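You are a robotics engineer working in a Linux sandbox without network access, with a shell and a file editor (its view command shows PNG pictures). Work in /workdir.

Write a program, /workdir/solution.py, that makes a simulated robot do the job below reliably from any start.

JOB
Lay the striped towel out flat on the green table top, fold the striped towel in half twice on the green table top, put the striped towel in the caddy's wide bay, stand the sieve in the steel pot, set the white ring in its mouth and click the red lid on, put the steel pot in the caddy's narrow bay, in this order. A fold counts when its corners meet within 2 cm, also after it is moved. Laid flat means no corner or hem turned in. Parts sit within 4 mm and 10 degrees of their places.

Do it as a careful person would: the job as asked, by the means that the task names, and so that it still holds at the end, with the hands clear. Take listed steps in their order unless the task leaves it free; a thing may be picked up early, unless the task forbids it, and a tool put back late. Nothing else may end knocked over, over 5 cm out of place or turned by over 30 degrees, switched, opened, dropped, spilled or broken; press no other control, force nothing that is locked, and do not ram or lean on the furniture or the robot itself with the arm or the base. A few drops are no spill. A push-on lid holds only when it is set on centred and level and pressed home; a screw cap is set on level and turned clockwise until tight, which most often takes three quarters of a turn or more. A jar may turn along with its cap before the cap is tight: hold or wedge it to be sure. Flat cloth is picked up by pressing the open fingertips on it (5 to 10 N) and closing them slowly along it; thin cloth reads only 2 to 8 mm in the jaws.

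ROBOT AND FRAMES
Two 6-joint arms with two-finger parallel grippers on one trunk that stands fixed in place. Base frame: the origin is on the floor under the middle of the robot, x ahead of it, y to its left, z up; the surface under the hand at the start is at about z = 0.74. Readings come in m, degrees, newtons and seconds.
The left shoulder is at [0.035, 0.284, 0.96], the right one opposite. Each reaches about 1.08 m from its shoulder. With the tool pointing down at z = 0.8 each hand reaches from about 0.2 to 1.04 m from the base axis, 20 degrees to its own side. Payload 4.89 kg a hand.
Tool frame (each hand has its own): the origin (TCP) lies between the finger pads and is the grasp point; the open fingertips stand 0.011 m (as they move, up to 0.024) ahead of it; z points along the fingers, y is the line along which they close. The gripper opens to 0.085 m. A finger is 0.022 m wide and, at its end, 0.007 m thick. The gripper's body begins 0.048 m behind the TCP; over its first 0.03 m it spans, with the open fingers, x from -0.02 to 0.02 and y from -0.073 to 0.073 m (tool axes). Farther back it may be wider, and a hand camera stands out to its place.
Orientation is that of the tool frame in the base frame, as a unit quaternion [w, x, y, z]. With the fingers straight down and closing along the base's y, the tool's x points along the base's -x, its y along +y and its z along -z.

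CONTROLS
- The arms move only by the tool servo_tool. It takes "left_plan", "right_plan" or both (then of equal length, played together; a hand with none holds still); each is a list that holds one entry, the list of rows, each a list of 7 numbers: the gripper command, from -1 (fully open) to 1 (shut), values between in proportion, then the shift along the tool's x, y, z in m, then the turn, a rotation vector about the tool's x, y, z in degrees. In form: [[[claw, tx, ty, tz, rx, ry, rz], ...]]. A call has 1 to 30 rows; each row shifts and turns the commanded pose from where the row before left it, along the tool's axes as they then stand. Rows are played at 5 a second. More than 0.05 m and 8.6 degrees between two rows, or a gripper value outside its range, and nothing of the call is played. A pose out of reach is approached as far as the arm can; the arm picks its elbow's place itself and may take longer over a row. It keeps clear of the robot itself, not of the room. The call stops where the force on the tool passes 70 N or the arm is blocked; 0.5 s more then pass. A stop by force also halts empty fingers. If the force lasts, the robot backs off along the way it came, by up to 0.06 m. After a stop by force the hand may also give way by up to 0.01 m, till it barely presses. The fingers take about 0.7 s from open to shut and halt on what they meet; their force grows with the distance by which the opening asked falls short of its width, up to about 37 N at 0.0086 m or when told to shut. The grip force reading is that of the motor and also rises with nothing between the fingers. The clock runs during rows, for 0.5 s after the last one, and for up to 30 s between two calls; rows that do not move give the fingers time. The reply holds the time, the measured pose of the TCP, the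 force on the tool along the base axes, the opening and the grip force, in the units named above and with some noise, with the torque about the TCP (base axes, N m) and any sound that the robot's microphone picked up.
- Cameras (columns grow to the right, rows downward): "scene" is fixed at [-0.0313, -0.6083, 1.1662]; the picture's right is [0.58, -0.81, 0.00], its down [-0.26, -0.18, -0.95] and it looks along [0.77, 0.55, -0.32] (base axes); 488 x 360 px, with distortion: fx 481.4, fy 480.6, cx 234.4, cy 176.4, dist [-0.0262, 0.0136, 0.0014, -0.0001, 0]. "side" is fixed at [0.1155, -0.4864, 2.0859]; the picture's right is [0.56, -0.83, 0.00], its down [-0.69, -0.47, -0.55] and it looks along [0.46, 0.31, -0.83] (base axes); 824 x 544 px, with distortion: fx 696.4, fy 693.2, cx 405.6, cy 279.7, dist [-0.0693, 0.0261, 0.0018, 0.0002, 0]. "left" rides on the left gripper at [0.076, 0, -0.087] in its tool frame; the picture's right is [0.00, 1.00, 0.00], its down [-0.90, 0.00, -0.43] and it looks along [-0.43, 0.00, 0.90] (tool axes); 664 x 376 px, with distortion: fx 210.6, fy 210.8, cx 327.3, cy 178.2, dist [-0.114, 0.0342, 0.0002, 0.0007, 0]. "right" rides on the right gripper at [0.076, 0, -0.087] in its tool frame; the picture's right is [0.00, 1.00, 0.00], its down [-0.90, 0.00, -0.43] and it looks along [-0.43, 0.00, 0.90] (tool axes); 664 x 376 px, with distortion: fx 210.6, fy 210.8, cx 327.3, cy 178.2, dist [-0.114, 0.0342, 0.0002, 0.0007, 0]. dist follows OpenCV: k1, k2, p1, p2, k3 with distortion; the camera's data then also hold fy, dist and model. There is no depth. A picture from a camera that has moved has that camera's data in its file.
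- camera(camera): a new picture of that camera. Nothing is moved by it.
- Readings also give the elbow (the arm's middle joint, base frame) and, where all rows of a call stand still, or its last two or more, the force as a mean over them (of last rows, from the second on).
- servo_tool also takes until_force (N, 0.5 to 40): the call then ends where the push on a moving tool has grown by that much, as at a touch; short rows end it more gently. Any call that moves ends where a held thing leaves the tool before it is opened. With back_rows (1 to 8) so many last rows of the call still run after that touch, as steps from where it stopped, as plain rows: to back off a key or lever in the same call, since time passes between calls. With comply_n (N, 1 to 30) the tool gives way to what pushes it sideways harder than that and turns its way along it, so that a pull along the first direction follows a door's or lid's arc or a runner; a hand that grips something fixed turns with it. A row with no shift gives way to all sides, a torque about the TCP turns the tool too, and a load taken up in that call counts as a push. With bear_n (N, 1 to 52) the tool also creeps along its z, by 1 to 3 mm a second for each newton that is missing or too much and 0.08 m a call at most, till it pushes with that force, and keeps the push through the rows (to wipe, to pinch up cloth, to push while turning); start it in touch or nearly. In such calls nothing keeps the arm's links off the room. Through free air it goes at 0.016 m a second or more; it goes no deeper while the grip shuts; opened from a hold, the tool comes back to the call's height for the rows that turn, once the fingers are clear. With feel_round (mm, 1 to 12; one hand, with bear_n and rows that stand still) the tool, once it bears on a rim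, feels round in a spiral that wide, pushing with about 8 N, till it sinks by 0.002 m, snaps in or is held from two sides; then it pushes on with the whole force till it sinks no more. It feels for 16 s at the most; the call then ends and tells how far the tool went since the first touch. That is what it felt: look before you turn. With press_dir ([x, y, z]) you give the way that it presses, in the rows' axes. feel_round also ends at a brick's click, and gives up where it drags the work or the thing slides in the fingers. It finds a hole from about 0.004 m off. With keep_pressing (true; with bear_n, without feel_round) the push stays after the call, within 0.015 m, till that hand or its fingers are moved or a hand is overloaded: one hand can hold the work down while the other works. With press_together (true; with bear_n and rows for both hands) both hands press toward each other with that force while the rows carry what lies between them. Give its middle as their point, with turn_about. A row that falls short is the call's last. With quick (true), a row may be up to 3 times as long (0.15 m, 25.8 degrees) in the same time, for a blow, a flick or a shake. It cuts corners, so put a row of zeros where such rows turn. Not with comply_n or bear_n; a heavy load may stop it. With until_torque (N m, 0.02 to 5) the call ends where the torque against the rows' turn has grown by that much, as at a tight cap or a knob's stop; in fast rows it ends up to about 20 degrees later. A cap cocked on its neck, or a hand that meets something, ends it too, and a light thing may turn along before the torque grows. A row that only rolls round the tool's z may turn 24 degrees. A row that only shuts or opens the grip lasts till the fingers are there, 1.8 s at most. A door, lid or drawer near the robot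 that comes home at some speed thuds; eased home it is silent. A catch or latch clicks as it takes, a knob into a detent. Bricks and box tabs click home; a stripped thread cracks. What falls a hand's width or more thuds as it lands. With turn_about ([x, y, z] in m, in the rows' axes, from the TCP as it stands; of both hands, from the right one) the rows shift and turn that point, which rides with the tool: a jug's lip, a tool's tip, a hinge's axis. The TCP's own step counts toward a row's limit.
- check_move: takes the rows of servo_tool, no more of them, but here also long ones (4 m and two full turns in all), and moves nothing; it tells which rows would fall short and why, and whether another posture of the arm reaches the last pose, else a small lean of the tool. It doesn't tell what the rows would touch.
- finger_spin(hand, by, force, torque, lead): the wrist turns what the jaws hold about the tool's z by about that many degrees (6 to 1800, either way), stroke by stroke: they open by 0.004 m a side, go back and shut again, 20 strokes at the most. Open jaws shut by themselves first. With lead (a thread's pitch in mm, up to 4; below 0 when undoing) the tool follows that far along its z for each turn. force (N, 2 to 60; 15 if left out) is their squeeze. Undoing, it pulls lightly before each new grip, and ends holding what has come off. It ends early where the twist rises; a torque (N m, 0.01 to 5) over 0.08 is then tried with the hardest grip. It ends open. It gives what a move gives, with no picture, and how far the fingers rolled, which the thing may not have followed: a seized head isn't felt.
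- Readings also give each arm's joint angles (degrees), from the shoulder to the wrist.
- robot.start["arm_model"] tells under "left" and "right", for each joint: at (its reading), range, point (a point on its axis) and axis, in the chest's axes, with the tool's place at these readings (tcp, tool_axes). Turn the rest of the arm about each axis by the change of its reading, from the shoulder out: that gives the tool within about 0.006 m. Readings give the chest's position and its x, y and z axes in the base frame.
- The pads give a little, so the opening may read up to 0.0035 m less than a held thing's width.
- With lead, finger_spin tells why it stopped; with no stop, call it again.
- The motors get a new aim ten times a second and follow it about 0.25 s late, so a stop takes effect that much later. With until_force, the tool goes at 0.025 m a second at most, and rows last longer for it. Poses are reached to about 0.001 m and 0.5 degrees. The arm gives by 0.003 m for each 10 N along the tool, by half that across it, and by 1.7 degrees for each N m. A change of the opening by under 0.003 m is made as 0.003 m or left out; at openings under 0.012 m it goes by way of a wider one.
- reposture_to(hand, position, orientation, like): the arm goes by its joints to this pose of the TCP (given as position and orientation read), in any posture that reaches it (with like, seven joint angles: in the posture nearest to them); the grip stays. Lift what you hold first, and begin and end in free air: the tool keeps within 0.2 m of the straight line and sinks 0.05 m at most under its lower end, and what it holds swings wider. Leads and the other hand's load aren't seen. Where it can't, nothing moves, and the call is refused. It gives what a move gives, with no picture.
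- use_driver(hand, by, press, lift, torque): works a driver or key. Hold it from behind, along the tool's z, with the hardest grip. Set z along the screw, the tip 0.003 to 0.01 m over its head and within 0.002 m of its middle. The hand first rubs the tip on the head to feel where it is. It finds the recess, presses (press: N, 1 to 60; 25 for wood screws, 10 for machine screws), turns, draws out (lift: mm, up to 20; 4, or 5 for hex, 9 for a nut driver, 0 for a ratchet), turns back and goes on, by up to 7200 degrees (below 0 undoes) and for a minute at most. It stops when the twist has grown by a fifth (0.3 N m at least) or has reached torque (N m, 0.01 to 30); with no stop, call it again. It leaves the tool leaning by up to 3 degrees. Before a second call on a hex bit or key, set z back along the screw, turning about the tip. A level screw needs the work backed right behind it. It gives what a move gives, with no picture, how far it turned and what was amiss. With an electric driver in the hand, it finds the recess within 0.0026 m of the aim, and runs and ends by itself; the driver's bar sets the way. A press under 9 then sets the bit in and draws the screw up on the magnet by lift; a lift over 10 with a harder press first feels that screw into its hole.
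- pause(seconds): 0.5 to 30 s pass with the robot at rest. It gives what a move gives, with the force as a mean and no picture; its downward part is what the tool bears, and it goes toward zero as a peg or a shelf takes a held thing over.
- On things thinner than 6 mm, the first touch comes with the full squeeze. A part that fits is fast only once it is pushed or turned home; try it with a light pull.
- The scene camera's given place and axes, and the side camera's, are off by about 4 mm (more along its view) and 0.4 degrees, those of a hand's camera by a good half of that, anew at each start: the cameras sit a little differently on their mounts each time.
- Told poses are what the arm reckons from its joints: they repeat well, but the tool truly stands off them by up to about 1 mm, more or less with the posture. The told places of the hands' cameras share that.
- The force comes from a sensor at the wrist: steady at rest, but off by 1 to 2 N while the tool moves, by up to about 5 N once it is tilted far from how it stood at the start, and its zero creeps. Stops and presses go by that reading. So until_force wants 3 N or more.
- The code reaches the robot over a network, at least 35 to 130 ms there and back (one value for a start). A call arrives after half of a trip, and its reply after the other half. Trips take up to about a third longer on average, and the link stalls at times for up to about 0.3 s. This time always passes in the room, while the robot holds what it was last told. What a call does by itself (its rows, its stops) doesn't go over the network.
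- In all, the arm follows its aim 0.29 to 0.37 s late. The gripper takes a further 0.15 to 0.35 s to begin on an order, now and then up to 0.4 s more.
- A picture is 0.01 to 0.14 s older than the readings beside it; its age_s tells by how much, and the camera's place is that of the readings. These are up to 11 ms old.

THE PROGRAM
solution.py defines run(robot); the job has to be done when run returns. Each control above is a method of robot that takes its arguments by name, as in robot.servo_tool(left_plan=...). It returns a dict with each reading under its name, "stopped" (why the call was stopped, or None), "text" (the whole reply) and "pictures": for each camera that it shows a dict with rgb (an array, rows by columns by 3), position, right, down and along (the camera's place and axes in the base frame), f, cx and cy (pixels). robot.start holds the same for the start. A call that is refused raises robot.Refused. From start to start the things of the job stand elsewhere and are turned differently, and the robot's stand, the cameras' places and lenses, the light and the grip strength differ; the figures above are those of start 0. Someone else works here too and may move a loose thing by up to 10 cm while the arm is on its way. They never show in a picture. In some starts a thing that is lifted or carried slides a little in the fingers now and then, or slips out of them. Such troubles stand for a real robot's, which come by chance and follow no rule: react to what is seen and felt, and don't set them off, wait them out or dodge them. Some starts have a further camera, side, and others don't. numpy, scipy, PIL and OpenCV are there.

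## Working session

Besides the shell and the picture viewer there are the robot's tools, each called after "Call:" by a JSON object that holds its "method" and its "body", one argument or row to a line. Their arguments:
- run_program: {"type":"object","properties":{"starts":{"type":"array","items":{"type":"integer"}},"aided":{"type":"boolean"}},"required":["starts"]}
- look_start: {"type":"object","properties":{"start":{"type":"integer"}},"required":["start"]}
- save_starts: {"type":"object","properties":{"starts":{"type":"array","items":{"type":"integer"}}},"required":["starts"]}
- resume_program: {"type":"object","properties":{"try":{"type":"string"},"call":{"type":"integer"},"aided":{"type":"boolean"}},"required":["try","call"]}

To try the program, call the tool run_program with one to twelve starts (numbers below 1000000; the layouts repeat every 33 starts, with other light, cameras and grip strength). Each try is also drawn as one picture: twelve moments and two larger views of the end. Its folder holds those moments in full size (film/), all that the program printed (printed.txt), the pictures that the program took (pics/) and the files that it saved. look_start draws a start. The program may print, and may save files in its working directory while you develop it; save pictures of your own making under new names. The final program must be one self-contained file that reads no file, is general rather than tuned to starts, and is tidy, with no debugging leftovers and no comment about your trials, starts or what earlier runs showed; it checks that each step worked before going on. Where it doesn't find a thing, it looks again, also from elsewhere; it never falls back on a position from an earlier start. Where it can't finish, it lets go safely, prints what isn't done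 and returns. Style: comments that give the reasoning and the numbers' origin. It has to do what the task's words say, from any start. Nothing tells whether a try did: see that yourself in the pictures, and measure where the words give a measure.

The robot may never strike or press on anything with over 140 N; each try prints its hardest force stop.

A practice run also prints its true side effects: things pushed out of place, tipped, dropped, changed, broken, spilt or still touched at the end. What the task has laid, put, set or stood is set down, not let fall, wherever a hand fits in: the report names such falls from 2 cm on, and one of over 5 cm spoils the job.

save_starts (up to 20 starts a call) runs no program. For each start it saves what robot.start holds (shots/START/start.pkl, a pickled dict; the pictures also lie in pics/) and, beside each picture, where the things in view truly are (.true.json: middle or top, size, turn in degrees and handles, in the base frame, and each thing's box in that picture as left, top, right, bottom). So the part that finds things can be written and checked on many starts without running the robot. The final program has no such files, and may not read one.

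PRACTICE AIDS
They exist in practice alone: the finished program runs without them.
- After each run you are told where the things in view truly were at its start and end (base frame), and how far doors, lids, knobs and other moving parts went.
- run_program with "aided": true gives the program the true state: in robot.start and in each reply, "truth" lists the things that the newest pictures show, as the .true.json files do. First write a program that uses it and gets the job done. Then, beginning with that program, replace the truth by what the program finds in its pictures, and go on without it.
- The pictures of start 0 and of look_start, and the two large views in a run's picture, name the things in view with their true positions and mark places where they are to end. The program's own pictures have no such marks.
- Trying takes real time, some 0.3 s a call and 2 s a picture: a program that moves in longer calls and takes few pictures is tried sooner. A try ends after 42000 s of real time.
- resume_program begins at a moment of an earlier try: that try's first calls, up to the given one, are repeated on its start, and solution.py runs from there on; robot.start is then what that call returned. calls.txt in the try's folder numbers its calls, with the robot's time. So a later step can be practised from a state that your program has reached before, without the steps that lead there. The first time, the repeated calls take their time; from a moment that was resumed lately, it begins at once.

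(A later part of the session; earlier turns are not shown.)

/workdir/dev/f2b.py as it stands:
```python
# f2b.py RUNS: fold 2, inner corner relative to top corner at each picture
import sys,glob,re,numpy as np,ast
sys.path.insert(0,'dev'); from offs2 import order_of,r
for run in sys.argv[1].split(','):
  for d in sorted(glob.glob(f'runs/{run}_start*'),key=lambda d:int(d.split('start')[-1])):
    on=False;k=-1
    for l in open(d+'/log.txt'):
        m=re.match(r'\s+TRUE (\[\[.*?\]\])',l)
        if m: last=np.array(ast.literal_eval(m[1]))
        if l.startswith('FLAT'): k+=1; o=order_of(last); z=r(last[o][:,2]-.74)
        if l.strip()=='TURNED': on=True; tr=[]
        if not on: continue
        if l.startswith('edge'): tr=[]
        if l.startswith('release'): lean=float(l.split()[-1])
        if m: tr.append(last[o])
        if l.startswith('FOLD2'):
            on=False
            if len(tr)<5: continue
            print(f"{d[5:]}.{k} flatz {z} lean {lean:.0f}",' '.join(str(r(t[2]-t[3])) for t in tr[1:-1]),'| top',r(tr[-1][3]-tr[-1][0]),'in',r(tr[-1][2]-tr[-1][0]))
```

Call:
{"method": "run_program", "body": {
  "starts": [313,314,320,321,322,323,324,325,326,327,328,329],
  "aided": true
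}}

```text
start 313: the program ran to its end; ended at 294 s after 192 calls; force stops 0; side effects: none; picture: runs/033_start313/film.png
truly, at the start (base frame, m): striped towel middle [0.852, 0.173, 0.762], its own corners [[0.741, 0.129, 0.749], [0.813, 0.181, 0.741], [0.977, 0.252, 0.741], [0.857, 0.241, 0.741]], 20% lying open; green table top top [0.875, 0.15, 0.74], turned -90.0 degrees; caddy's wide bay top [0.905, -0.213, 0.745], turned -90.0 degrees; steel pot middle [0.709, -0.12, 0.768], turned 140.0 degrees; brass sieve middle [0.723, -0.204, 0.764], turned 48.0 degrees; splash ring middle [0.659, -0.348, 0.747], turned 145.0 degrees; washer lid middle [0.644, -0.239, 0.75], turned -13.0 degrees; caddy's narrow bay top [0.905, -0.34, 0.745], turned -90.0 degrees
truly, at the end (base frame, m): striped towel middle [0.907, -0.211, 0.749], its own corners [[0.807, -0.145, 0.754], [0.806, -0.148, 0.749], [0.805, -0.149, 0.748], [0.807, -0.149, 0.746]], 26% lying open; green table top top [0.875, 0.15, 0.74], turned -90.0 degrees; caddy's wide bay top [0.905, -0.213, 0.745], turned -90.0 degrees; steel pot middle [0.903, -0.342, 0.773], turned 141.0 degrees; brass sieve middle [0.903, -0.342, 0.773], turned 49.0 degrees; splash ring middle [0.904, -0.342, 0.802], turned 142.0 degrees; washer lid middle [0.903, -0.342, 0.802], turned -5.0 degrees; caddy's narrow bay top [0.905, -0.34, 0.745], turned -90.0 degrees; folded yellow t-shirt middle [0.808, 0.548, 0.77], turned -89.0 degrees; folded yellow t-shirt middle [0.803, 0.552, 0.75], turned -91.0 degrees; door lever middle [0.489, 0.772, 1.021], turned to -0.0 degrees (shut 0.0, open 40.0); wooden caddy middle [0.905, -0.25, 0.756], turned -90.0 degrees
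truly, parts that move: door lever turns from 0 (shut) to 40 (open) degrees: -0 at the start, -0 to -0 on the way, -0 at the end
The job is done.

start 314: the program ran to its end; ended at 514 s after 286 calls; force stops 0; side effects: none; picture: runs/033_start314/film.png
truly, at the start (base frame, m): striped towel middle [0.906, 0.158, 0.758], its own corners [[0.771, 0.143, 0.773], [0.868, 0.166, 0.741], [1.013, 0.236, 0.741], [0.919, 0.059, 0.741]], 25% lying open; green table top top [0.875, 0.15, 0.74], turned -90.0 degrees; caddy's wide bay top [0.905, -0.213, 0.745], turned -90.0 degrees; steel pot middle [0.723, -0.158, 0.768], turned 53.0 degrees; brass sieve middle [0.681, -0.291, 0.764], turned -166.0 degrees; splash ring middle [0.635, -0.145, 0.747], turned -111.0 degrees; washer lid middle [0.664, -0.364, 0.75], turned 88.0 degrees; caddy's narrow bay top [0.905, -0.34, 0.745], turned -90.0 degrees; wooden caddy middle [0.905, -0.25, 0.756], turned -90.0 degrees
truly, at the end (base frame, m): striped towel middle [0.906, -0.203, 0.749], its own corners [[0.806, -0.139, 0.748], [0.804, -0.14, 0.746], [0.808, -0.139, 0.751], [0.805, -0.14, 0.749]], 26% lying open; green table top top [0.875, 0.15, 0.74], turned -90.0 degrees; caddy's wide bay top [0.905, -0.213, 0.745], turned -90.0 degrees; steel pot middle [0.902, -0.34, 0.773], turned 52.0 degrees; brass sieve middle [0.902, -0.341, 0.773], turned -171.0 degrees; splash ring middle [0.902, -0.34, 0.802], turned -111.0 degrees; washer lid middle [0.902, -0.34, 0.802], turned 87.0 degrees; caddy's narrow bay top [0.905, -0.34, 0.745], turned -90.0 degrees; folded yellow t-shirt middle [0.808, 0.548, 0.77], turned -89.0 degrees; folded yellow t-shirt middle [0.803, 0.552, 0.75], turned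 -91.0 degrees; wooden caddy middle [0.905, -0.25, 0.756], turned -90.0 degrees
truly, parts that move: door lever turns from 0 (shut) to 40 (open) degrees: -0 at the start, -0 to -0 on the way, -0 at the end
The job is done.

start 320: the program ran to its end; ended at 347 s after 202 calls; force stops 0; side effects: none; picture: runs/033_start320/film.png
truly, at the start (base frame, m): striped towel middle [0.906, 0.158, 0.758], its own corners [[0.771, 0.143, 0.773], [0.868, 0.166, 0.741], [1.013, 0.236, 0.741], [0.919, 0.059, 0.741]], 25% lying open; green table top top [0.875, 0.15, 0.74], turned -90.0 degrees; caddy's wide bay top [0.905, -0.213, 0.745], turned -90.0 degrees; steel pot middle [0.729, -0.135, 0.768], turned 160.0 degrees; brass sieve middle [0.645, -0.119, 0.764], turned 64.0 degrees; splash ring middle [0.666, -0.21, 0.747], turned -167.0 degrees; washer lid middle [0.71, -0.356, 0.75], turned -158.0 degrees; caddy's narrow bay top [0.905, -0.34, 0.745], turned -90.0 degrees; wooden caddy middle [0.905, -0.25, 0.756], turned -90.0 degrees
truly, at the end (base frame, m): striped towel middle [0.903, -0.206, 0.749], its own corners [[0.803, -0.144, 0.754], [0.803, -0.141, 0.752], [0.799, -0.144, 0.746], [0.805, -0.144, 0.746]], 26% lying open; green table top top [0.875, 0.15, 0.74], turned -90.0 degrees; caddy's wide bay top [0.905, -0.213, 0.745], turned -90.0 degrees; steel pot middle [0.904, -0.341, 0.773], turned 162.0 degrees; brass sieve middle [0.905, -0.341, 0.773], turned 68.0 degrees; splash ring middle [0.904, -0.341, 0.802], turned -163.0 degrees; washer lid middle [0.904, -0.341, 0.802], turned -158.0 degrees; caddy's narrow bay top [0.905, -0.34, 0.745], turned -90.0 degrees; folded yellow t-shirt middle [0.808, 0.548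, 0.77], turned -89.0 degrees; folded yellow t-shirt middle [0.803, 0.552, 0.75], turned -91.0 degrees; door lever middle [0.489, 0.772, 1.021], turned to -0.0 degrees (shut 0.0, open 40.0); wooden caddy middle [0.905, -0.25, 0.756], turned -90.0 degrees
truly, parts that move: door lever turns from 0 (shut) to 40 (open) degrees: -0 at the start, -0 to -0 on the way, -0 at the end
The job is done.

start 321: the program ran to its end; ended at 607 s after 322 calls; force stops 0; side effects: none; picture: runs/033_start321/film.png
truly, at the start (base frame, m): striped towel middle [0.906, 0.158, 0.758], its own corners [[0.771, 0.143, 0.773], [0.868, 0.166, 0.741], [1.013, 0.236, 0.741], [0.919, 0.059, 0.741]], 25% lying open; green table top top [0.875, 0.15, 0.74], turned -90.0 degrees; caddy's wide bay top [0.905, -0.213, 0.745], turned -90.0 degrees; steel pot middle [0.714, -0.181, 0.768], turned 10.0 degrees; brass sieve middle [0.649, -0.139, 0.764], turned 173.0 degrees; splash ring middle [0.658, -0.285, 0.747], turned 116.0 degrees; washer lid middle [0.689, -0.373, 0.75], turned 121.0 degrees; caddy's narrow bay top [0.905, -0.34, 0.745], turned -90.0 degrees; folded yellow t-shirt middle [0.808, 0.548, 0.77], turned -89.0 degrees; wooden caddy middle [0.905, -0.25, 0.756], turned -90.0 degrees; folded yellow t-shirt middle [0.803, 0.552, 0.75], turned -91.0 degrees
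truly, at the end (base frame, m): striped towel middle [0.904, -0.207, 0.749], its own corners [[0.806, -0.142, 0.753], [0.804, -0.144, 0.75], [0.805, -0.144, 0.748], [0.805, -0.144, 0.747]], 26% lying open; green table top top [0.875, 0.15, 0.74], turned -90.0 degrees; caddy's wide bay top [0.905, -0.213, 0.745], turned -90.0 degrees; steel pot middle [0.904, -0.338, 0.773], turned 5.0 degrees; brass sieve middle [0.903, -0.339, 0.773], turned 167.0 degrees; splash ring middle [0.904, -0.339, 0.802], turned 115.0 degrees; washer lid middle [0.904, -0.338, 0.802], turned 122.0 degrees; caddy's narrow bay top [0.905, -0.34, 0.745], turned -90.0 degrees; folded yellow t-shirt middle [0.808, 0.548, 0.77], turned -89.0 degrees; folded yellow t-shirt middle [0.803, 0.552, 0.75], turned -91.0 degrees; door lever middle [0.489, 0.772, 1.021], turned to -0.0 degrees (shut 0.0, open 40.0); wooden caddy middle [0.905, -0.25, 0.756], turned -90.0 degrees
truly, parts that move: door lever turns from 0 (shut) to 40 (open) degrees: -0 at the start, -0 to -0 on the way, -0 at the end
The job is done.

start 322: the program ran to its end; ended at 404 s after 231 calls; force stops 0; side effects: none; picture: runs/033_start322/film.png
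truly, at the start (base frame, m): striped towel middle [0.846, 0.164, 0.759], its own corners [[0.732, 0.126, 0.742], [0.803, 0.187, 0.741], [0.953, 0.232, 0.741], [0.885, 0.073, 0.741]], 22% lying open; green table top top [0.875, 0.15, 0.74], turned -90.0 degrees; caddy's wide bay top [0.905, -0.213, 0.745], turned -90.0 degrees; steel pot middle [0.682, -0.126, 0.768], turned 142.0 degrees; brass sieve middle [0.685, -0.313, 0.764], turned -77.0 degrees; splash ring middle [0.708, -0.213, 0.747], turned -25.0 degrees; washer lid middle [0.687, -0.384, 0.75], turned -95.0 degrees; caddy's narrow bay top [0.905, -0.34, 0.745], turned -90.0 degrees; wooden caddy middle [0.905, -0.25, 0.756], turned -90.0 degrees
truly, at the end (base frame, m): striped towel middle [0.908, -0.211, 0.749], its own corners [[0.812, -0.155, 0.769], [0.808, -0.149, 0.748], [0.801, -0.151, 0.748], [0.805, -0.152, 0.746]], 26% lying open; green table top top [0.875, 0.15, 0.74], turned -90.0 degrees; caddy's wide bay top [0.905, -0.213, 0.745], turned -90.0 degrees; steel pot middle [0.909, -0.337, 0.773], turned 141.0 degrees; brass sieve middle [0.909, -0.338, 0.773], turned -79.0 degrees; splash ring middle [0.909, -0.337, 0.802], turned -32.0 degrees; washer lid middle [0.909, -0.337, 0.802], turned -94.0 degrees; caddy's narrow bay top [0.905, -0.34, 0.745], turned -90.0 degrees; folded yellow t-shirt middle [0.808, 0.548, 0.77], turned -89.0 degrees; folded yellow t-shirt middle [0.803, 0.552, 0.75], turned -91.0 degrees; door lever middle [0.489, 0.772, 1.021], turned to -0.0 degrees (shut 0.0, open 40.0); wooden caddy middle [0.905, -0.25, 0.756], turned -90.0 degrees
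truly, parts that move: door lever turns from 0 (shut) to 40 (open) degrees: -0 at the start, -0 to -0 on the way, -0 at the end
The job is done.

start 323: the program ran to its end; ended at 350 s after 198 calls; force stops 0; side effects: none; picture: runs/033_start323/film.png
truly, at the start (base frame, m): striped towel middle [0.904, 0.303, 0.759], its own corners [[0.792, 0.254, 0.758], [0.854, 0.303, 0.741], [1.026, 0.372, 0.741], [0.915, 0.401, 0.741]], 23% lying open; green table top top [0.875, 0.25, 0.74], turned -90.0 degrees; caddy's wide bay top [0.905, -0.113, 0.745], turned -90.0 degrees; steel pot middle [0.716, -0.06, 0.768], turned 174.0 degrees; brass sieve middle [0.634, -0.037, 0.764], turned -4.0 degrees; splash ring middle [0.708, -0.242, 0.747], turned -137.0 degrees; washer lid middle [0.69, -0.137, 0.75], turned -2.0 degrees; caddy's narrow bay top [0.905, -0.24, 0.745], turned -90.0 degrees; folded yellow t-shirt middle [0.808, 0.648, 0.77], turned -89.0 degrees; folded yellow t-shirt middle [0.803, 0.652, 0.75], turned -91.0 degrees; wooden caddy middle [0.905, -0.15, 0.756], turned -90.0 degrees
truly, at the end (base frame, m): striped towel middle [0.904, -0.109, 0.749], its own corners [[0.803, -0.043, 0.749], [0.807, -0.041, 0.75], [0.805, -0.044, 0.746], [0.805, -0.043, 0.748]], 27% lying open; green table top top [0.875, 0.25, 0.74], turned -90.0 degrees; caddy's wide bay top [0.905, -0.113, 0.745], turned -90.0 degrees; steel pot middle [0.902, -0.241, 0.773], turned 175.0 degrees; brass sieve middle [0.903, -0.241, 0.773], turned -2.0 degrees; splash ring middle [0.902, -0.241, 0.802], turned -136.0 degrees; washer lid middle [0.902, -0.241, 0.802], turned -2.0 degrees; caddy's narrow bay top [0.905, -0.24, 0.745], turned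 -90.0 degrees; folded yellow t-shirt middle [0.808, 0.648, 0.77], turned -89.0 degrees; wooden caddy middle [0.905, -0.15, 0.756], turned -90.0 degrees; folded yellow t-shirt middle [0.803, 0.652, 0.75], turned -91.0 degrees
The job is done.

start 324: the program ran to its end; ended at 346 s after 206 calls; force stops 0; side effects: none; picture: runs/033_start324/film.png
truly, at the start (base frame, m): striped towel middle [0.862, 0.209, 0.762], its own corners [[0.755, 0.162, 0.746], [0.822, 0.217, 0.741], [0.987, 0.282, 0.741], [0.909, 0.157, 0.761]], 19% lying open; green table top top [0.875, 0.15, 0.74], turned -90.0 degrees; caddy's wide bay top [0.905, -0.213, 0.745], turned -90.0 degrees; steel pot middle [0.715, -0.146, 0.768], turned 163.0 degrees; brass sieve middle [0.635, -0.184, 0.764], turned 153.0 degrees; splash ring middle [0.714, -0.22, 0.747], turned 173.0 degrees; washer lid middle [0.682, -0.38, 0.75], turned -115.0 degrees; caddy's narrow bay top [0.905, -0.34, 0.745], turned -90.0 degrees; wooden caddy middle [0.905, -0.25, 0.756], turned -90.0 degrees; folded yellow t-shirt middle [0.808, 0.548, 0.77], turned -89.0 degrees; folded yellow t-shirt middle [0.803, 0.552, 0.75], turned -91.0 degrees
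truly, at the end (base frame, m): striped towel middle [0.903, -0.202, 0.749], its own corners [[0.806, -0.138, 0.749], [0.807, -0.136, 0.748], [0.798, -0.142, 0.747], [0.802, -0.14, 0.746]], 27% lying open; green table top top [0.875, 0.15, 0.74], turned -90.0 degrees; caddy's wide bay top [0.905, -0.213, 0.745], turned -90.0 degrees; steel pot middle [0.904, -0.34, 0.773], turned 163.0 degrees; brass sieve middle [0.903, -0.34, 0.773], turned 154.0 degrees; splash ring middle [0.904, -0.341, 0.802], turned 174.0 degrees; washer lid middle [0.904, -0.34, 0.802], turned -114.0 degrees; caddy's narrow bay top [0.905, -0.34, 0.745], turned -90.0 degrees; folded yellow t-shirt middle [0.808, 0.548, 0.77], turned -89.0 degrees; folded yellow t-shirt middle [0.803, 0.552, 0.75], turned -91.0 degrees; door lever middle [0.489, 0.772, 1.021], turned to -0.0 degrees (shut 0.0, open 40.0); wooden caddy middle [0.905, -0.25, 0.756], turned -90.0 degrees
truly, parts that move: door lever turns from 0 (shut) to 40 (open) degrees: -0 at the start, -0 to -0 on the way, -0 at the end
The job is done.

start 325: the program ran to its end; ended at 514 s after 283 calls; force stops 0; side effects: none; picture: runs/033_start325/film.png
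truly, at the start (base frame, m): striped towel middle [0.872, 0.18, 0.757], its own corners [[0.736, 0.118, 0.768], [0.823, 0.153, 0.741], [0.957, 0.261, 0.741], [0.924, 0.194, 0.752]], 25% lying open; green table top top [0.875, 0.15, 0.74], turned -90.0 degrees; caddy's wide bay top [0.905, -0.213, 0.745], turned -90.0 degrees; steel pot middle [0.729, -0.184, 0.768], turned 172.0 degrees; brass sieve middle [0.653, -0.191, 0.764], turned -65.0 degrees; splash ring middle [0.66, -0.266, 0.747], turned -22.0 degrees; washer lid middle [0.68, -0.353, 0.75], turned -73.0 degrees; caddy's narrow bay top [0.905, -0.34, 0.745], turned -90.0 degrees; wooden caddy middle [0.905, -0.25, 0.756], turned -90.0 degrees
truly, at the end (base frame, m): striped towel middle [0.907, -0.208, 0.749], its own corners [[0.805, -0.141, 0.75], [0.81, -0.139, 0.75], [0.807, -0.144, 0.746], [0.806, -0.148, 0.75]], 25% lying open; green table top top [0.875, 0.15, 0.74], turned -90.0 degrees; caddy's wide bay top [0.905, -0.213, 0.745], turned -90.0 degrees; steel pot middle [0.905, -0.338, 0.773], turned 172.0 degrees; brass sieve middle [0.903, -0.338, 0.773], turned -61.0 degrees; splash ring middle [0.904, -0.338, 0.802], turned -22.0 degrees; washer lid middle [0.905, -0.338, 0.802], turned -73.0 degrees; caddy's narrow bay top [0.905, -0.34, 0.745], turned -90.0 degrees; folded yellow t-shirt middle [0.808, 0.548, 0.77], turned -89.0 degrees; folded yellow t-shirt middle [0.803, 0.552, 0.75], turned -91.0 degrees; door lever middle [0.489, 0.772, 1.021], turned to -0.0 degrees (shut 0.0, open 40.0); wooden caddy middle [0.905, -0.25, 0.756], turned -90.0 degrees
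truly, parts that move: door lever turns from 0 (shut) to 40 (open) degrees: -0 at the start, -0 to -0 on the way, -0 at the end
The job is done.

start 326: the program ran to its end; ended at 349 s after 216 calls; force stops 0; side effects: none; picture: runs/033_start326/film.png
truly, at the start (base frame, m): striped towel middle [0.906, 0.158, 0.758], its own corners [[0.771, 0.143, 0.773], [0.868, 0.166, 0.741], [1.013, 0.236, 0.741], [0.919, 0.059, 0.741]], 25% lying open; green table top top [0.875, 0.15, 0.74], turned -90.0 degrees; caddy's wide bay top [0.905, -0.213, 0.745], turned -90.0 degrees; steel pot middle [0.719, -0.123, 0.768], turned 137.0 degrees; brass sieve middle [0.723, -0.301, 0.764], turned 58.0 degrees; splash ring middle [0.625, -0.145, 0.747], turned -91.0 degrees; washer lid middle [0.634, -0.25, 0.75], turned 47.0 degrees; caddy's narrow bay top [0.905, -0.34, 0.745], turned -90.0 degrees; wooden caddy middle [0.905, -0.25, 0.756], turned -90.0 degrees; folded yellow t-shirt middle [0.808, 0.548, 0.77], turned -89.0 degrees; folded yellow t-shirt middle [0.803, 0.552, 0.75], turned -91.0 degrees
truly, at the end (base frame, m): striped towel middle [0.9, -0.21, 0.749], its own corners [[0.798, -0.149, 0.747], [0.799, -0.148, 0.749], [0.798, -0.143, 0.751], [0.806, -0.142, 0.752]], 27% lying open; green table top top [0.875, 0.15, 0.74], turned -90.0 degrees; caddy's wide bay top [0.905, -0.213, 0.745], turned -90.0 degrees; steel pot middle [0.903, -0.339, 0.773], turned 136.0 degrees; brass sieve middle [0.903, -0.338, 0.773], turned 57.0 degrees; splash ring middle [0.903, -0.339, 0.802], turned -89.0 degrees; washer lid middle [0.903, -0.339, 0.802], turned 47.0 degrees; caddy's narrow bay top [0.905, -0.34, 0.745], turned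 -90.0 degrees; folded yellow t-shirt middle [0.808, 0.548, 0.77], turned -89.0 degrees; folded yellow t-shirt middle [0.803, 0.552, 0.75], turned -91.0 degrees; door lever middle [0.489, 0.772, 1.021], turned to -0.0 degrees (shut 0.0, open 40.0); wooden caddy middle [0.905, -0.25, 0.756], turned -90.0 degrees
truly, parts that move: door lever turns from 0 (shut) to 40 (open) degrees: -0 at the start, -0 to -0 on the way, -0 at the end
The job is done.

start 327: the program ran to its end; ended at 324 s after 292 calls; force stops 0; side effects: none; picture: runs/033_start327/film.png
truly, at the start (base frame, m): striped towel middle [0.861, 0.172, 0.761], its own corners [[0.76, 0.108, 0.755], [0.804, 0.189, 0.741], [0.954, 0.271, 0.741], [0.906, 0.094, 0.741]], 21% lying open; green table top top [0.875, 0.15, 0.74], turned -90.0 degrees; caddy's wide bay top [0.905, -0.213, 0.745], turned -90.0 degrees; steel pot middle [0.662, -0.13, 0.768], turned 10.0 degrees; brass sieve middle [0.714, -0.21, 0.764], turned 3.0 degrees; splash ring middle [0.693, -0.333, 0.747], turned 107.0 degrees; washer lid middle [0.64, -0.225, 0.75], turned -109.0 degrees; caddy's narrow bay top [0.905, -0.34, 0.745], turned -90.0 degrees; wooden caddy middle [0.905, -0.25, 0.756], turned -90.0 degrees
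truly, at the end (base frame, m): striped towel middle [0.864, -0.015, 0.754], its own corners [[0.744, -0.203, 0.768], [0.882, -0.106, 0.741], [0.995, 0.191, 0.75], [0.852, 0.02, 0.765]], 34% lying open; green table top top [0.875, 0.15, 0.74], turned -90.0 degrees; caddy's wide bay top [0.905, -0.213, 0.745], turned -90.0 degrees; steel pot middle [0.662, -0.13, 0.768], turned 10.0 degrees; brass sieve middle [0.714, -0.21, 0.764], turned 3.0 degrees; splash ring middle [0.693, -0.333, 0.747], turned 107.0 degrees; washer lid middle [0.64, -0.225, 0.75], turned -109.0 degrees; caddy's narrow bay top [0.905, -0.34, 0.745], turned -90.0 degrees; wooden caddy middle [0.905, -0.25, 0.756], turned -90.0 degrees; folded yellow t-shirt middle [0.808, 0.548, 0.77], turned -89.0 degrees; folded yellow t-shirt middle [0.803, 0.552, 0.75], turned -91.0 degrees
truly, parts that move: door lever turns from 0 (shut) to 40 (open) degrees: -0 at the start, -0 to -0 on the way, -0 at the end
Stopped, as the towel doesn't lie flat. Not done: folding the towel and putting it in the wide bay; putting the pot together; putting the pot in the narrow bay

start 328: the program ran to its end; ended at 707 s after 370 calls; force stops 0; side effects: none; picture: runs/033_start328/film.png
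truly, at the start (base frame, m): striped towel middle [0.927, 0.206, 0.762], its own corners [[0.807, 0.177, 0.755], [0.88, 0.222, 0.741], [1.044, 0.27, 0.743], [0.923, 0.232, 0.795]], 19% lying open; green table top top [0.875, 0.15, 0.74], turned -90.0 degrees; caddy's wide bay top [0.905, -0.213, 0.745], turned -90.0 degrees; steel pot middle [0.663, -0.136, 0.768], turned -6.0 degrees; brass sieve middle [0.65, -0.217, 0.764], turned -103.0 degrees; splash ring middle [0.727, -0.236, 0.747], turned -101.0 degrees; washer lid middle [0.69, -0.319, 0.75], turned -51.0 degrees; caddy's narrow bay top [0.905, -0.34, 0.745], turned -90.0 degrees
truly, at the end (base frame, m): striped towel middle [0.906, -0.206, 0.749], its own corners [[0.804, -0.146, 0.756], [0.802, -0.147, 0.746], [0.81, -0.14, 0.76], [0.806, -0.145, 0.76]], 26% lying open; green table top top [0.875, 0.15, 0.74], turned -90.0 degrees; caddy's wide bay top [0.905, -0.213, 0.745], turned -90.0 degrees; steel pot middle [0.904, -0.339, 0.773], turned -6.0 degrees; brass sieve middle [0.904, -0.339, 0.773], turned -102.0 degrees; splash ring middle [0.903, -0.339, 0.802], turned -99.0 degrees; washer lid middle [0.904, -0.339, 0.802], turned -53.0 degrees; caddy's narrow bay top [0.905, -0.34, 0.745], turned -90.0 degrees; folded yellow t-shirt middle [0.808, 0.548, 0.77], turned -89.0 degrees; folded yellow t-shirt middle [0.803, 0.552, 0.75], turned -91.0 degrees; door lever middle [0.489, 0.772, 1.021], turned to -0.0 degrees (shut 0.0, open 40.0); wooden caddy middle [0.905, -0.25, 0.756], turned -90.0 degrees
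truly, parts that move: door lever turns from 0 (shut) to 40 (open) degrees: -0 at the start, -0 to -0 on the way, -0 at the end
The job is done.

start 329: the program ran to its end; ended at 303 s after 198 calls; force stops 0; side effects: none; picture: runs/033_start329/film.png
truly, at the start (base frame, m): striped towel middle [0.841, 0.139, 0.759], its own corners [[0.728, 0.1, 0.745], [0.8, 0.151, 0.741], [0.974, 0.224, 0.746], [0.884, 0.105, 0.744]], 23% lying open; caddy's wide bay top [0.905, -0.213, 0.745], turned -90.0 degrees; steel pot middle [0.722, -0.244, 0.768], turned -155.0 degrees; brass sieve middle [0.651, -0.293, 0.764], turned 173.0 degrees; splash ring middle [0.641, -0.185, 0.747], turned -28.0 degrees; washer lid middle [0.723, -0.368, 0.75], turned 0.0 degrees; caddy's narrow bay top [0.905, -0.34, 0.745], turned -90.0 degrees; wooden caddy middle [0.905, -0.25, 0.756], turned -90.0 degrees
truly, at the end (base frame, m): striped towel middle [0.899, -0.212, 0.749], its own corners [[0.801, -0.148, 0.754], [0.802, -0.147, 0.748], [0.792, -0.153, 0.749], [0.798, -0.151, 0.746]], 27% lying open; green table top top [0.875, 0.15, 0.74], turned -90.0 degrees; caddy's wide bay top [0.905, -0.213, 0.745], turned -90.0 degrees; steel pot middle [0.905, -0.339, 0.773], turned -154.0 degrees; brass sieve middle [0.904, -0.338, 0.773], turned 175.0 degrees; splash ring middle [0.905, -0.339, 0.802], turned -26.0 degrees; washer lid middle [0.905, -0.339, 0.802], turned 0.0 degrees; caddy's narrow bay top [0.905, -0.34, 0.745], turned -90.0 degrees; folded yellow t-shirt middle [0.808, 0.548, 0.77], turned -89.0 degrees; folded yellow t-shirt middle [0.803, 0.552, 0.75], turned -91.0 degrees; door lever middle [0.489, 0.772, 1.021], turned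 to -0.0 degrees (shut 0.0, open 40.0); wooden caddy middle [0.905, -0.25, 0.756], turned -90.0 degrees
truly, parts that move: door lever turns from 0 (shut) to 40 (open) degrees: -0 at the start, -0 to -0 on the way, -0 at the end
The job is done.
```

```bash
cd /workdir; python3 dev/story.py 033 | cut -c1-700; python3 dev/offs2.py 033 | cut -c1-170; python3 dev/f2b.py 033
```

```text
313 H BLOCK f e 
     FLAT[37]@69 e F1[62][5, 2] T e FOLD2[86](9) TURNED2[92](8) e STOWED[113](9)True BLOCK BLOCK BLOCK BLOCK DONE@292
314 H p BLOCK p BLOCK H p BLOCK p H p BLOCK f e 
     FLAT[117]@261 e F1[142][5, 4] T e FOLD2[168](6) TURNED2[174](7) e STOWED[195](6)True slip BLOCK BLOCK BLOCK BLOCK DONE@511
320 H p f e 
     FLAT[45]@96 e F1[70][7, 11] T e FOLD2[96](9) TURNED2[102](9) e STOWED[123](9)True BLOCK BLOCK BLOCK BLOCK DONE@345
321 H p BLOCK p BLOCK H slip H BLOCK p BLOCK f e slip H p BLOCK p BLOCK p BLOCK f e 
     FLAT[157]@352 e F1[182][7, 20] T e FOLD2[208](12) TURNED2[214](12) e STOWED[235](6)True BLOCK BLOCK BLOCK BLOCK BLOCK DONE@605
322 H p f e f e 
     FLAT[67]@127 e F1[92][10, 17] T e FOLD2[120](19) TURNED2[126](19) e STOWED[147](24)True BLOCK BLOCK BLOCK BLOCK BLOCK DONE@402
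323 H p BLOCK f e 
     FLAT[46]@100 e F1[71][1, 2] T e FOLD2[95](4) TURNED2[101](4) e STOWED[122](5)True BLOCK BLOCK BLOCK BLOCK DONE@348
324 H BLOCK p f e 
     FLAT[50]@100 e F1[75][8, 3] T e FOLD2[99](9) TURNED2[105](9) e STOWED[126](11)True BLOCK BLOCK BLOCK BLOCK DONE@344
325 H slip H p BLOCK p BLOCK H BLOCK p BLOCK p BLOCK H BLOCK p BLOCK f e 
     FLAT[128]@286 e F1[153][3, 6] T e FOLD2[179](8) TURNED2[185](8) e STOWED[206](10)True BLOCK BLOCK BLOCK BLOCK DONE@512
326 H p BLOCK p BLOCK f e 
     FLAT[56]@116 e F1[81][8, 2] T e FOLD2[107](8) TURNED2[113](7) e STOWED[134](12)True BLOCK BLOCK BLOCK BLOCK DONE@347
327 H BLOCK H p BLOCK p BLOCK H slip H REACH REACH REACH REACH REACH H REACH REACH REACH REACH REACH H REACH REACH REACH REACH REACH H REACH REACH REACH REACH REACH H REACH REACH REACH REACH REACH H REACH REACH REACH REACH REACH H REACH REACH REACH REACH REACH H REACH REACH REACH REACH REACH H REACH REACH REACH REACH REACH H REACH REACH REACH REACH REACH H REACH REACH REACH REACH REACH H REACH REACH REACH REACH REACH H REACH REACH REACH REACH REACH H REACH REACH REACH REACH REACH H REACH REACH REACH REACH REACH H REACH REACH REACH REACH REACH H REACH REACH REACH REACH REACH H REACH REACH REACH REACH REACH H REACH REACH REACH REACH REACH H REACH REACH REACH REACH REACH H REACH REACH REACH REA
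328 H BLOCK f e p p BLOCK p BLOCK H p BLOCK H H H H BLOCK H p BLOCK f e 
     FLAT[208]@464 e F1[233][11, 5] T e FOLD2[259](21) TURNED2[265](17) e STOWED[286](18)True BLOCK BLOCK BLOCK BLOCK BLOCK DONE@704
329 H BLOCK f e 
     FLAT[39]@74 e F1[64][9, 5] T e FOLD2[90](8) TURNED2[96](9) e STOWED[117](12)True BLOCK BLOCK BLOCK BLOCK DONE@301
313.0 
   FLAT[38] z [1, 9, 2, 1] sides [271, 409, 275, 411] 1 [.2755, .2765, .4113, .4145] .0062 .0015
   F1[63] L [0, 0, 2] R [-1, 2, 4] zb [1, 1] 1 [.1374, .141, .4192, .4195] .0046 .0029
   FOLD2[87] [[0, 0, 2], [0, -2, 3], [0, -4, 8]] z0 1 max 9  2 [.1386, .14, .2068, .2101] .0032 .0049
   TURNED2[93] [[1, 0, 2], [0, -2, 3], [0, -4, 7]] z0 1 max 8  
   STOWED[114] [[2, 0, 2], [1, -1, 3], [0, -4, 8]] z0 6 max 9 True 4 [.1355, .1387, .2037, .2066] .0044 .0029
314.0 
   FLAT[118] z [5, 1, 1, 4] sides [275, 416, 277, 409] 1 [.2749, .2773, .4143, .418] .0035 .003
   F1[143] L [1, -3, 4] R [0, 2, 3] zb [4, 3] 1 [.1378, .1392, .4128, .4227] .0066 .001
   FOLD2[169] [[-3, -2, 1], [-3, -2, 3], [-4, -3, 4]] z0 1 max 6  2 [.1378, .1426, .2038, .211] .0032 .0057
   TURNED2[175] [[-4, -1, 1], [-3, -1, 3], [-6, -2, 4]] z0 1 max 7  
   STOWED[196] [[-2, -1, 2], [-1, 0, 3], [-4, -1, 5]] z0 6 max 6 True 4 [.1338, .1378, .204, .204] .0027 .0048
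320.0 
   FLAT[46] z [1, 1, 1, 4] sides [275, 418, 275, 413] 1 [.2779, .2784, .41, .4202] .0042 .0012
   F1[71] L [-2, 3, 10] R [3, 3, 6] zb [1, 4] 1 [.1381, .1426, .42, .42] .008 .003
   FOLD2[97] [[5, 2, 0], [1, -1, 6], [2, 3, 8]] z0 1 max 9  2 [.1376, .1406, .2095, .2096] .0045 .004
   TURNED2[103] [[5, 1, 0], [0, -1, 6], [2, 3, 8]] z0 1 max 9  
   STOWED[124] [[6, 0, 0], [2, -3, 6], [2, 0, 8]] z0 6 max 9 True 4 [.1329, .1364, .2018, .2083] .0043 .0033
321.0 
   FLAT[158] z [2, 1, 1, 7] sides [274, 411, 276, 403] 1 [.278, .2782, .4085, .4186] .0075 .0016
   F1[183] L [-6, -6, 18] R [-1, 2, 7] zb [1, 3] 1 [.14, .142, .4101, .4224] .0108 .0013
   FOLD2[209] [[-4, -1, 6], [-3, -3, 7], [-2, -4, 11]] z0 1 max 12  2 [.1396, .1398, .2098, .212] .0041 .0038
   TURNED2[215] [[-4, 0, 5], [-3, -1, 7], [-3, -2, 11]] z0 1 max 12  
   STOWED[236] [[0, 0, 1], [1, 0, 3], [-1, -2, 6]] z0 7 max 6 True 4 [.1335, .1365, .2039, .2069] .004 .0015
322.0 
   FLAT[68] z [1, 1, 1, 1] sides [275, 417, 278, 415] 1 [.2814, .2817, .4221, .424] .0034 .0029
   F1[93] L [-5, 2, 16] R [2, 6, 8] zb [1, 1] 1 [.1418, .1425, .4209, .4241] .0075 .005
   FOLD2[121] [[2, -1, 2], [-4, -4, 2], [-4, 2, 18]] z0 1 max 19  2 [.1395, .1418, .2095, .2133] .0043 .0054
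   TURNED2[127] [[2, -2, 2], [-4, -4, 2], [-3, 3, 19]] z0 1 max 19  
   STOWED[148] [[4, -1, 2], [-3, -3, 2], [-7, 3, 23]] z0 6 max 24 True 4 [.1391, .1396, .2082, .2136] .0067 .0051
323.0 
   FLAT[47] z [2, 1, 1, 5] sides [278, 416, 275, 413] 1 [.282, .282, .4173, .4203] .0046 .001
   F1[72] L [0, -1, 2] R [0, 1, 1] zb [2, 3] 1 [.1418, .1419, .4187, .4239] .005 .0012
   FOLD2[96] [[-1, 0, 2], [2, 2, 2], [1, 1, 4]] z0 1 max 4  2 [.139, .1434, .2113, .2115] .0076 .0018
   TURNED2[102] [[-1, 0, 2], [2, 2, 2], [1, 1, 4]] z0 1 max 4  
   STOWED[123] [[0, -1, 2], [2, -1, 3], [-2, -3, 4]] z0 6 max 5 True 4 [.1351, .1353, .1996, .2064] .0047 .0044
324.0 
   FLAT[51] z [1, 1, 1, 5] sides [275, 414, 273, 406] 1 [.2761, .2812, .4094, .4214] .0073 .0014
   F1[76] L [-1, 2, 2] R [1, 7, 4] zb [1, 5] 1 [.1372, .1404, .415, .4237] .0074 .0011
   FOLD2[100] [[1, 2, 1], [-5, -5, 2], [-2, -3, 2]] z0 1 max 9  2 [.1396, .144, .2073, .2108] .004 .0033
   TURNED2[106] [[2, 2, 1], [-5, -3, 2], [-2, -2, 2]] z0 1 max 9  
   STOWED[127] [[4, 2, 1], [-5, -4, 2], [-4, -2, 3]] z0 6 max 11 True 4 [.136, .1361, .2016, .2069] .0065 .007
325.0 
   FLAT[129] z [6, 10, 8, 8] sides [271, 412, 272, 407] 1 [.274, .274, .4072, .4116] .008 .001
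   F1[154] L [-6, -1, 2] R [-2, -2, 0] zb [7, 5] 1 [.1372, .1411, .4084, .4176] .0072 .0013
   FOLD2[180] [[-1, 4, 4], [3, -2, 5], [0, -4, 5]] z0 1 max 8  2 [.1398, .1411, .2074, .2146] .0087 .0044
   TURNED2[186] [[0, 5, 3], [3, -2, 4], [-1, -3, 4]] z0 1 max 8  
   STOWED[207] [[1, 4, 4], [2, -3, 4], [-3, -5, 4]] z0 6 max 10 True 4 [.1329, .1385, .206, .2061] .0033 .0029
326.0 
   FLAT[57] z [3, 1, 1, 3] sides [275, 415, 274, 410] 1 [.276, .2761, .411, .4193] .0057 .003
   F1[82] L [-1, -5, 6] R [-1, -2, 1] zb [3, 1] 1 [.14, .1401, .4129, .4197] .0066 .003
   FOLD2[108] [[-5, -2, 1], [-1, -4, 3], [-5, -5, 4]] z0 3 max 8  2 [.1421, .1423, .2038, .214] .0087 .0049
   TURNED2[114] [[-5, -1, 1], [-2, -3, 3], [-5, -3, 4]] z0 3 max 7  
   STOWED[135] [[-1, -1, 2], [0, -6, 4], [-8, -7, 5]] z0 7 max 12 True 4 [.135, .1418, .2036, .2064] .0032 .007
328.0 
   FLAT[209] z [4, 1, 14, 2] sides [268, 409, 269, 403] 1 [.2754, .2763, .4095, .4149] .0083 .0016
   F1[234] L [2, -3, 10] R [-4, 2, 2] zb [1, 1] 1 [.1357, .1431, .4111, .4193] .0082 .0031
   FOLD2[260] [[-3, -2, 11], [-6, -2, 16], [-7, -7, 18]] z0 1 max 21  2 [.1388, .1402, .2068, .2097] .0036 .0052
   TURNED2[266] [[-3, 0, 9], [-6, 0, 14], [-8, -4, 15]] z0 1 max 17  
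   STOWED[287] [[-2, -1, 10], [-4, -2, 14], [-8, -7, 14]] z0 6 max 18 True 4 [.1314, .1364, .2014, .2019] .004 .0049
329.0 
   FLAT[40] z [1, 12, 1, 1] sides [274, 412, 276, 410] 1 [.2754, .2755, .4099, .4123] .0034 .0013
   F1[65] L [-2, 4, 1] R [1, 5, 7] zb [1, 1] 1 [.138, .1383, .411, .4168] .0055 .0048
   FOLD2[91] [[3, 2, 2], [-3, -3, 2], [-1, -3, 7]] z0 1 max 8  2 [.1365, .1418, .2035, .2114] .0072 .0043
   TURNED2[97] [[4, 2, 2], [-3, -3, 2], [-2, -2, 7]] z0 1 max 9  
   STOWED[118] [[6, 2, 3], [-4, -4, 2], [-3, -3, 8]] z0 6 max 12 True 4 [.1375, .1378, .2036, .2105] .0065 .007
033_start313.0 flatz [1, 9, 2, 1] lean -19 [2, 3, 7] [-1, 3, -4] [1, 3, -6] [0, 2, -5] | top [0, -4, 8] in [0, -2, 3]
033_start314.0 flatz [5, 1, 1, 4] lean -19 [0, 2, 3] [6, 6, -8] [2, 3, -8] [1, 1, -1] | top [-4, -3, 4] in [-3, -2, 3]
033_start320.0 flatz [1, 1, 1, 4] lean -18 [4, -1, 10] [14, 7, -15] [9, -1, -10] [-1, -4, -2] | top [2, 3, 8] in [1, -1, 6]
033_start321.0 flatz [2, 1, 1, 7] lean -19 [3, 3, 6] [2, 3, -8] [4, 3, -10] [-1, 1, -4] | top [-2, -4, 11] in [-3, -3, 7]
033_start322.0 flatz [1, 1, 1, 1] lean -18 [6, -1, 11] [19, 2, -20] [12, 1, -15] [0, -6, -16] | top [-4, 2, 18] in [-4, -4, 2]
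033_start323.0 flatz [2, 1, 1, 5] lean -18 [1, 0, 2] [8, 7, -9] [2, 1, -7] [1, 1, -2] | top [1, 1, 4] in [2, 2, 2]
033_start324.0 flatz [1, 1, 1, 5] lean -17 [6, 1, 4] [-6, -1, -6] [1, 1, -11] [-3, -2, 0] | top [-2, -3, 2] in [-5, -5, 2]
033_start325.0 flatz [6, 10, 8, 8] lean -18 [-2, 0, 1] [-1, 0, -3] [-1, 0, -4] [3, 2, 0] | top [0, -4, 5] in [3, -2, 5]
033_start326.0 flatz [3, 1, 1, 3] lean -18 [-1, 0, 8] [0, 0, -4] [0, 0, -3] [4, 1, -1] | top [-5, -5, 4] in [-1, -4, 3]
033_start328.0 flatz [4, 1, 14, 2] lean -19 [0, 5, 8] [1, 4, -5] [0, 4, -6] [1, 5, -2] | top [-7, -7, 18] in [-6, -2, 16]
033_start329.0 flatz [1, 12, 1, 1] lean -18 [4, 2, 5] [1, 0, -10] [1, 2, -10] [-2, 0, -5] | top [-1, -3, 7] in [-3, -3, 2]
```

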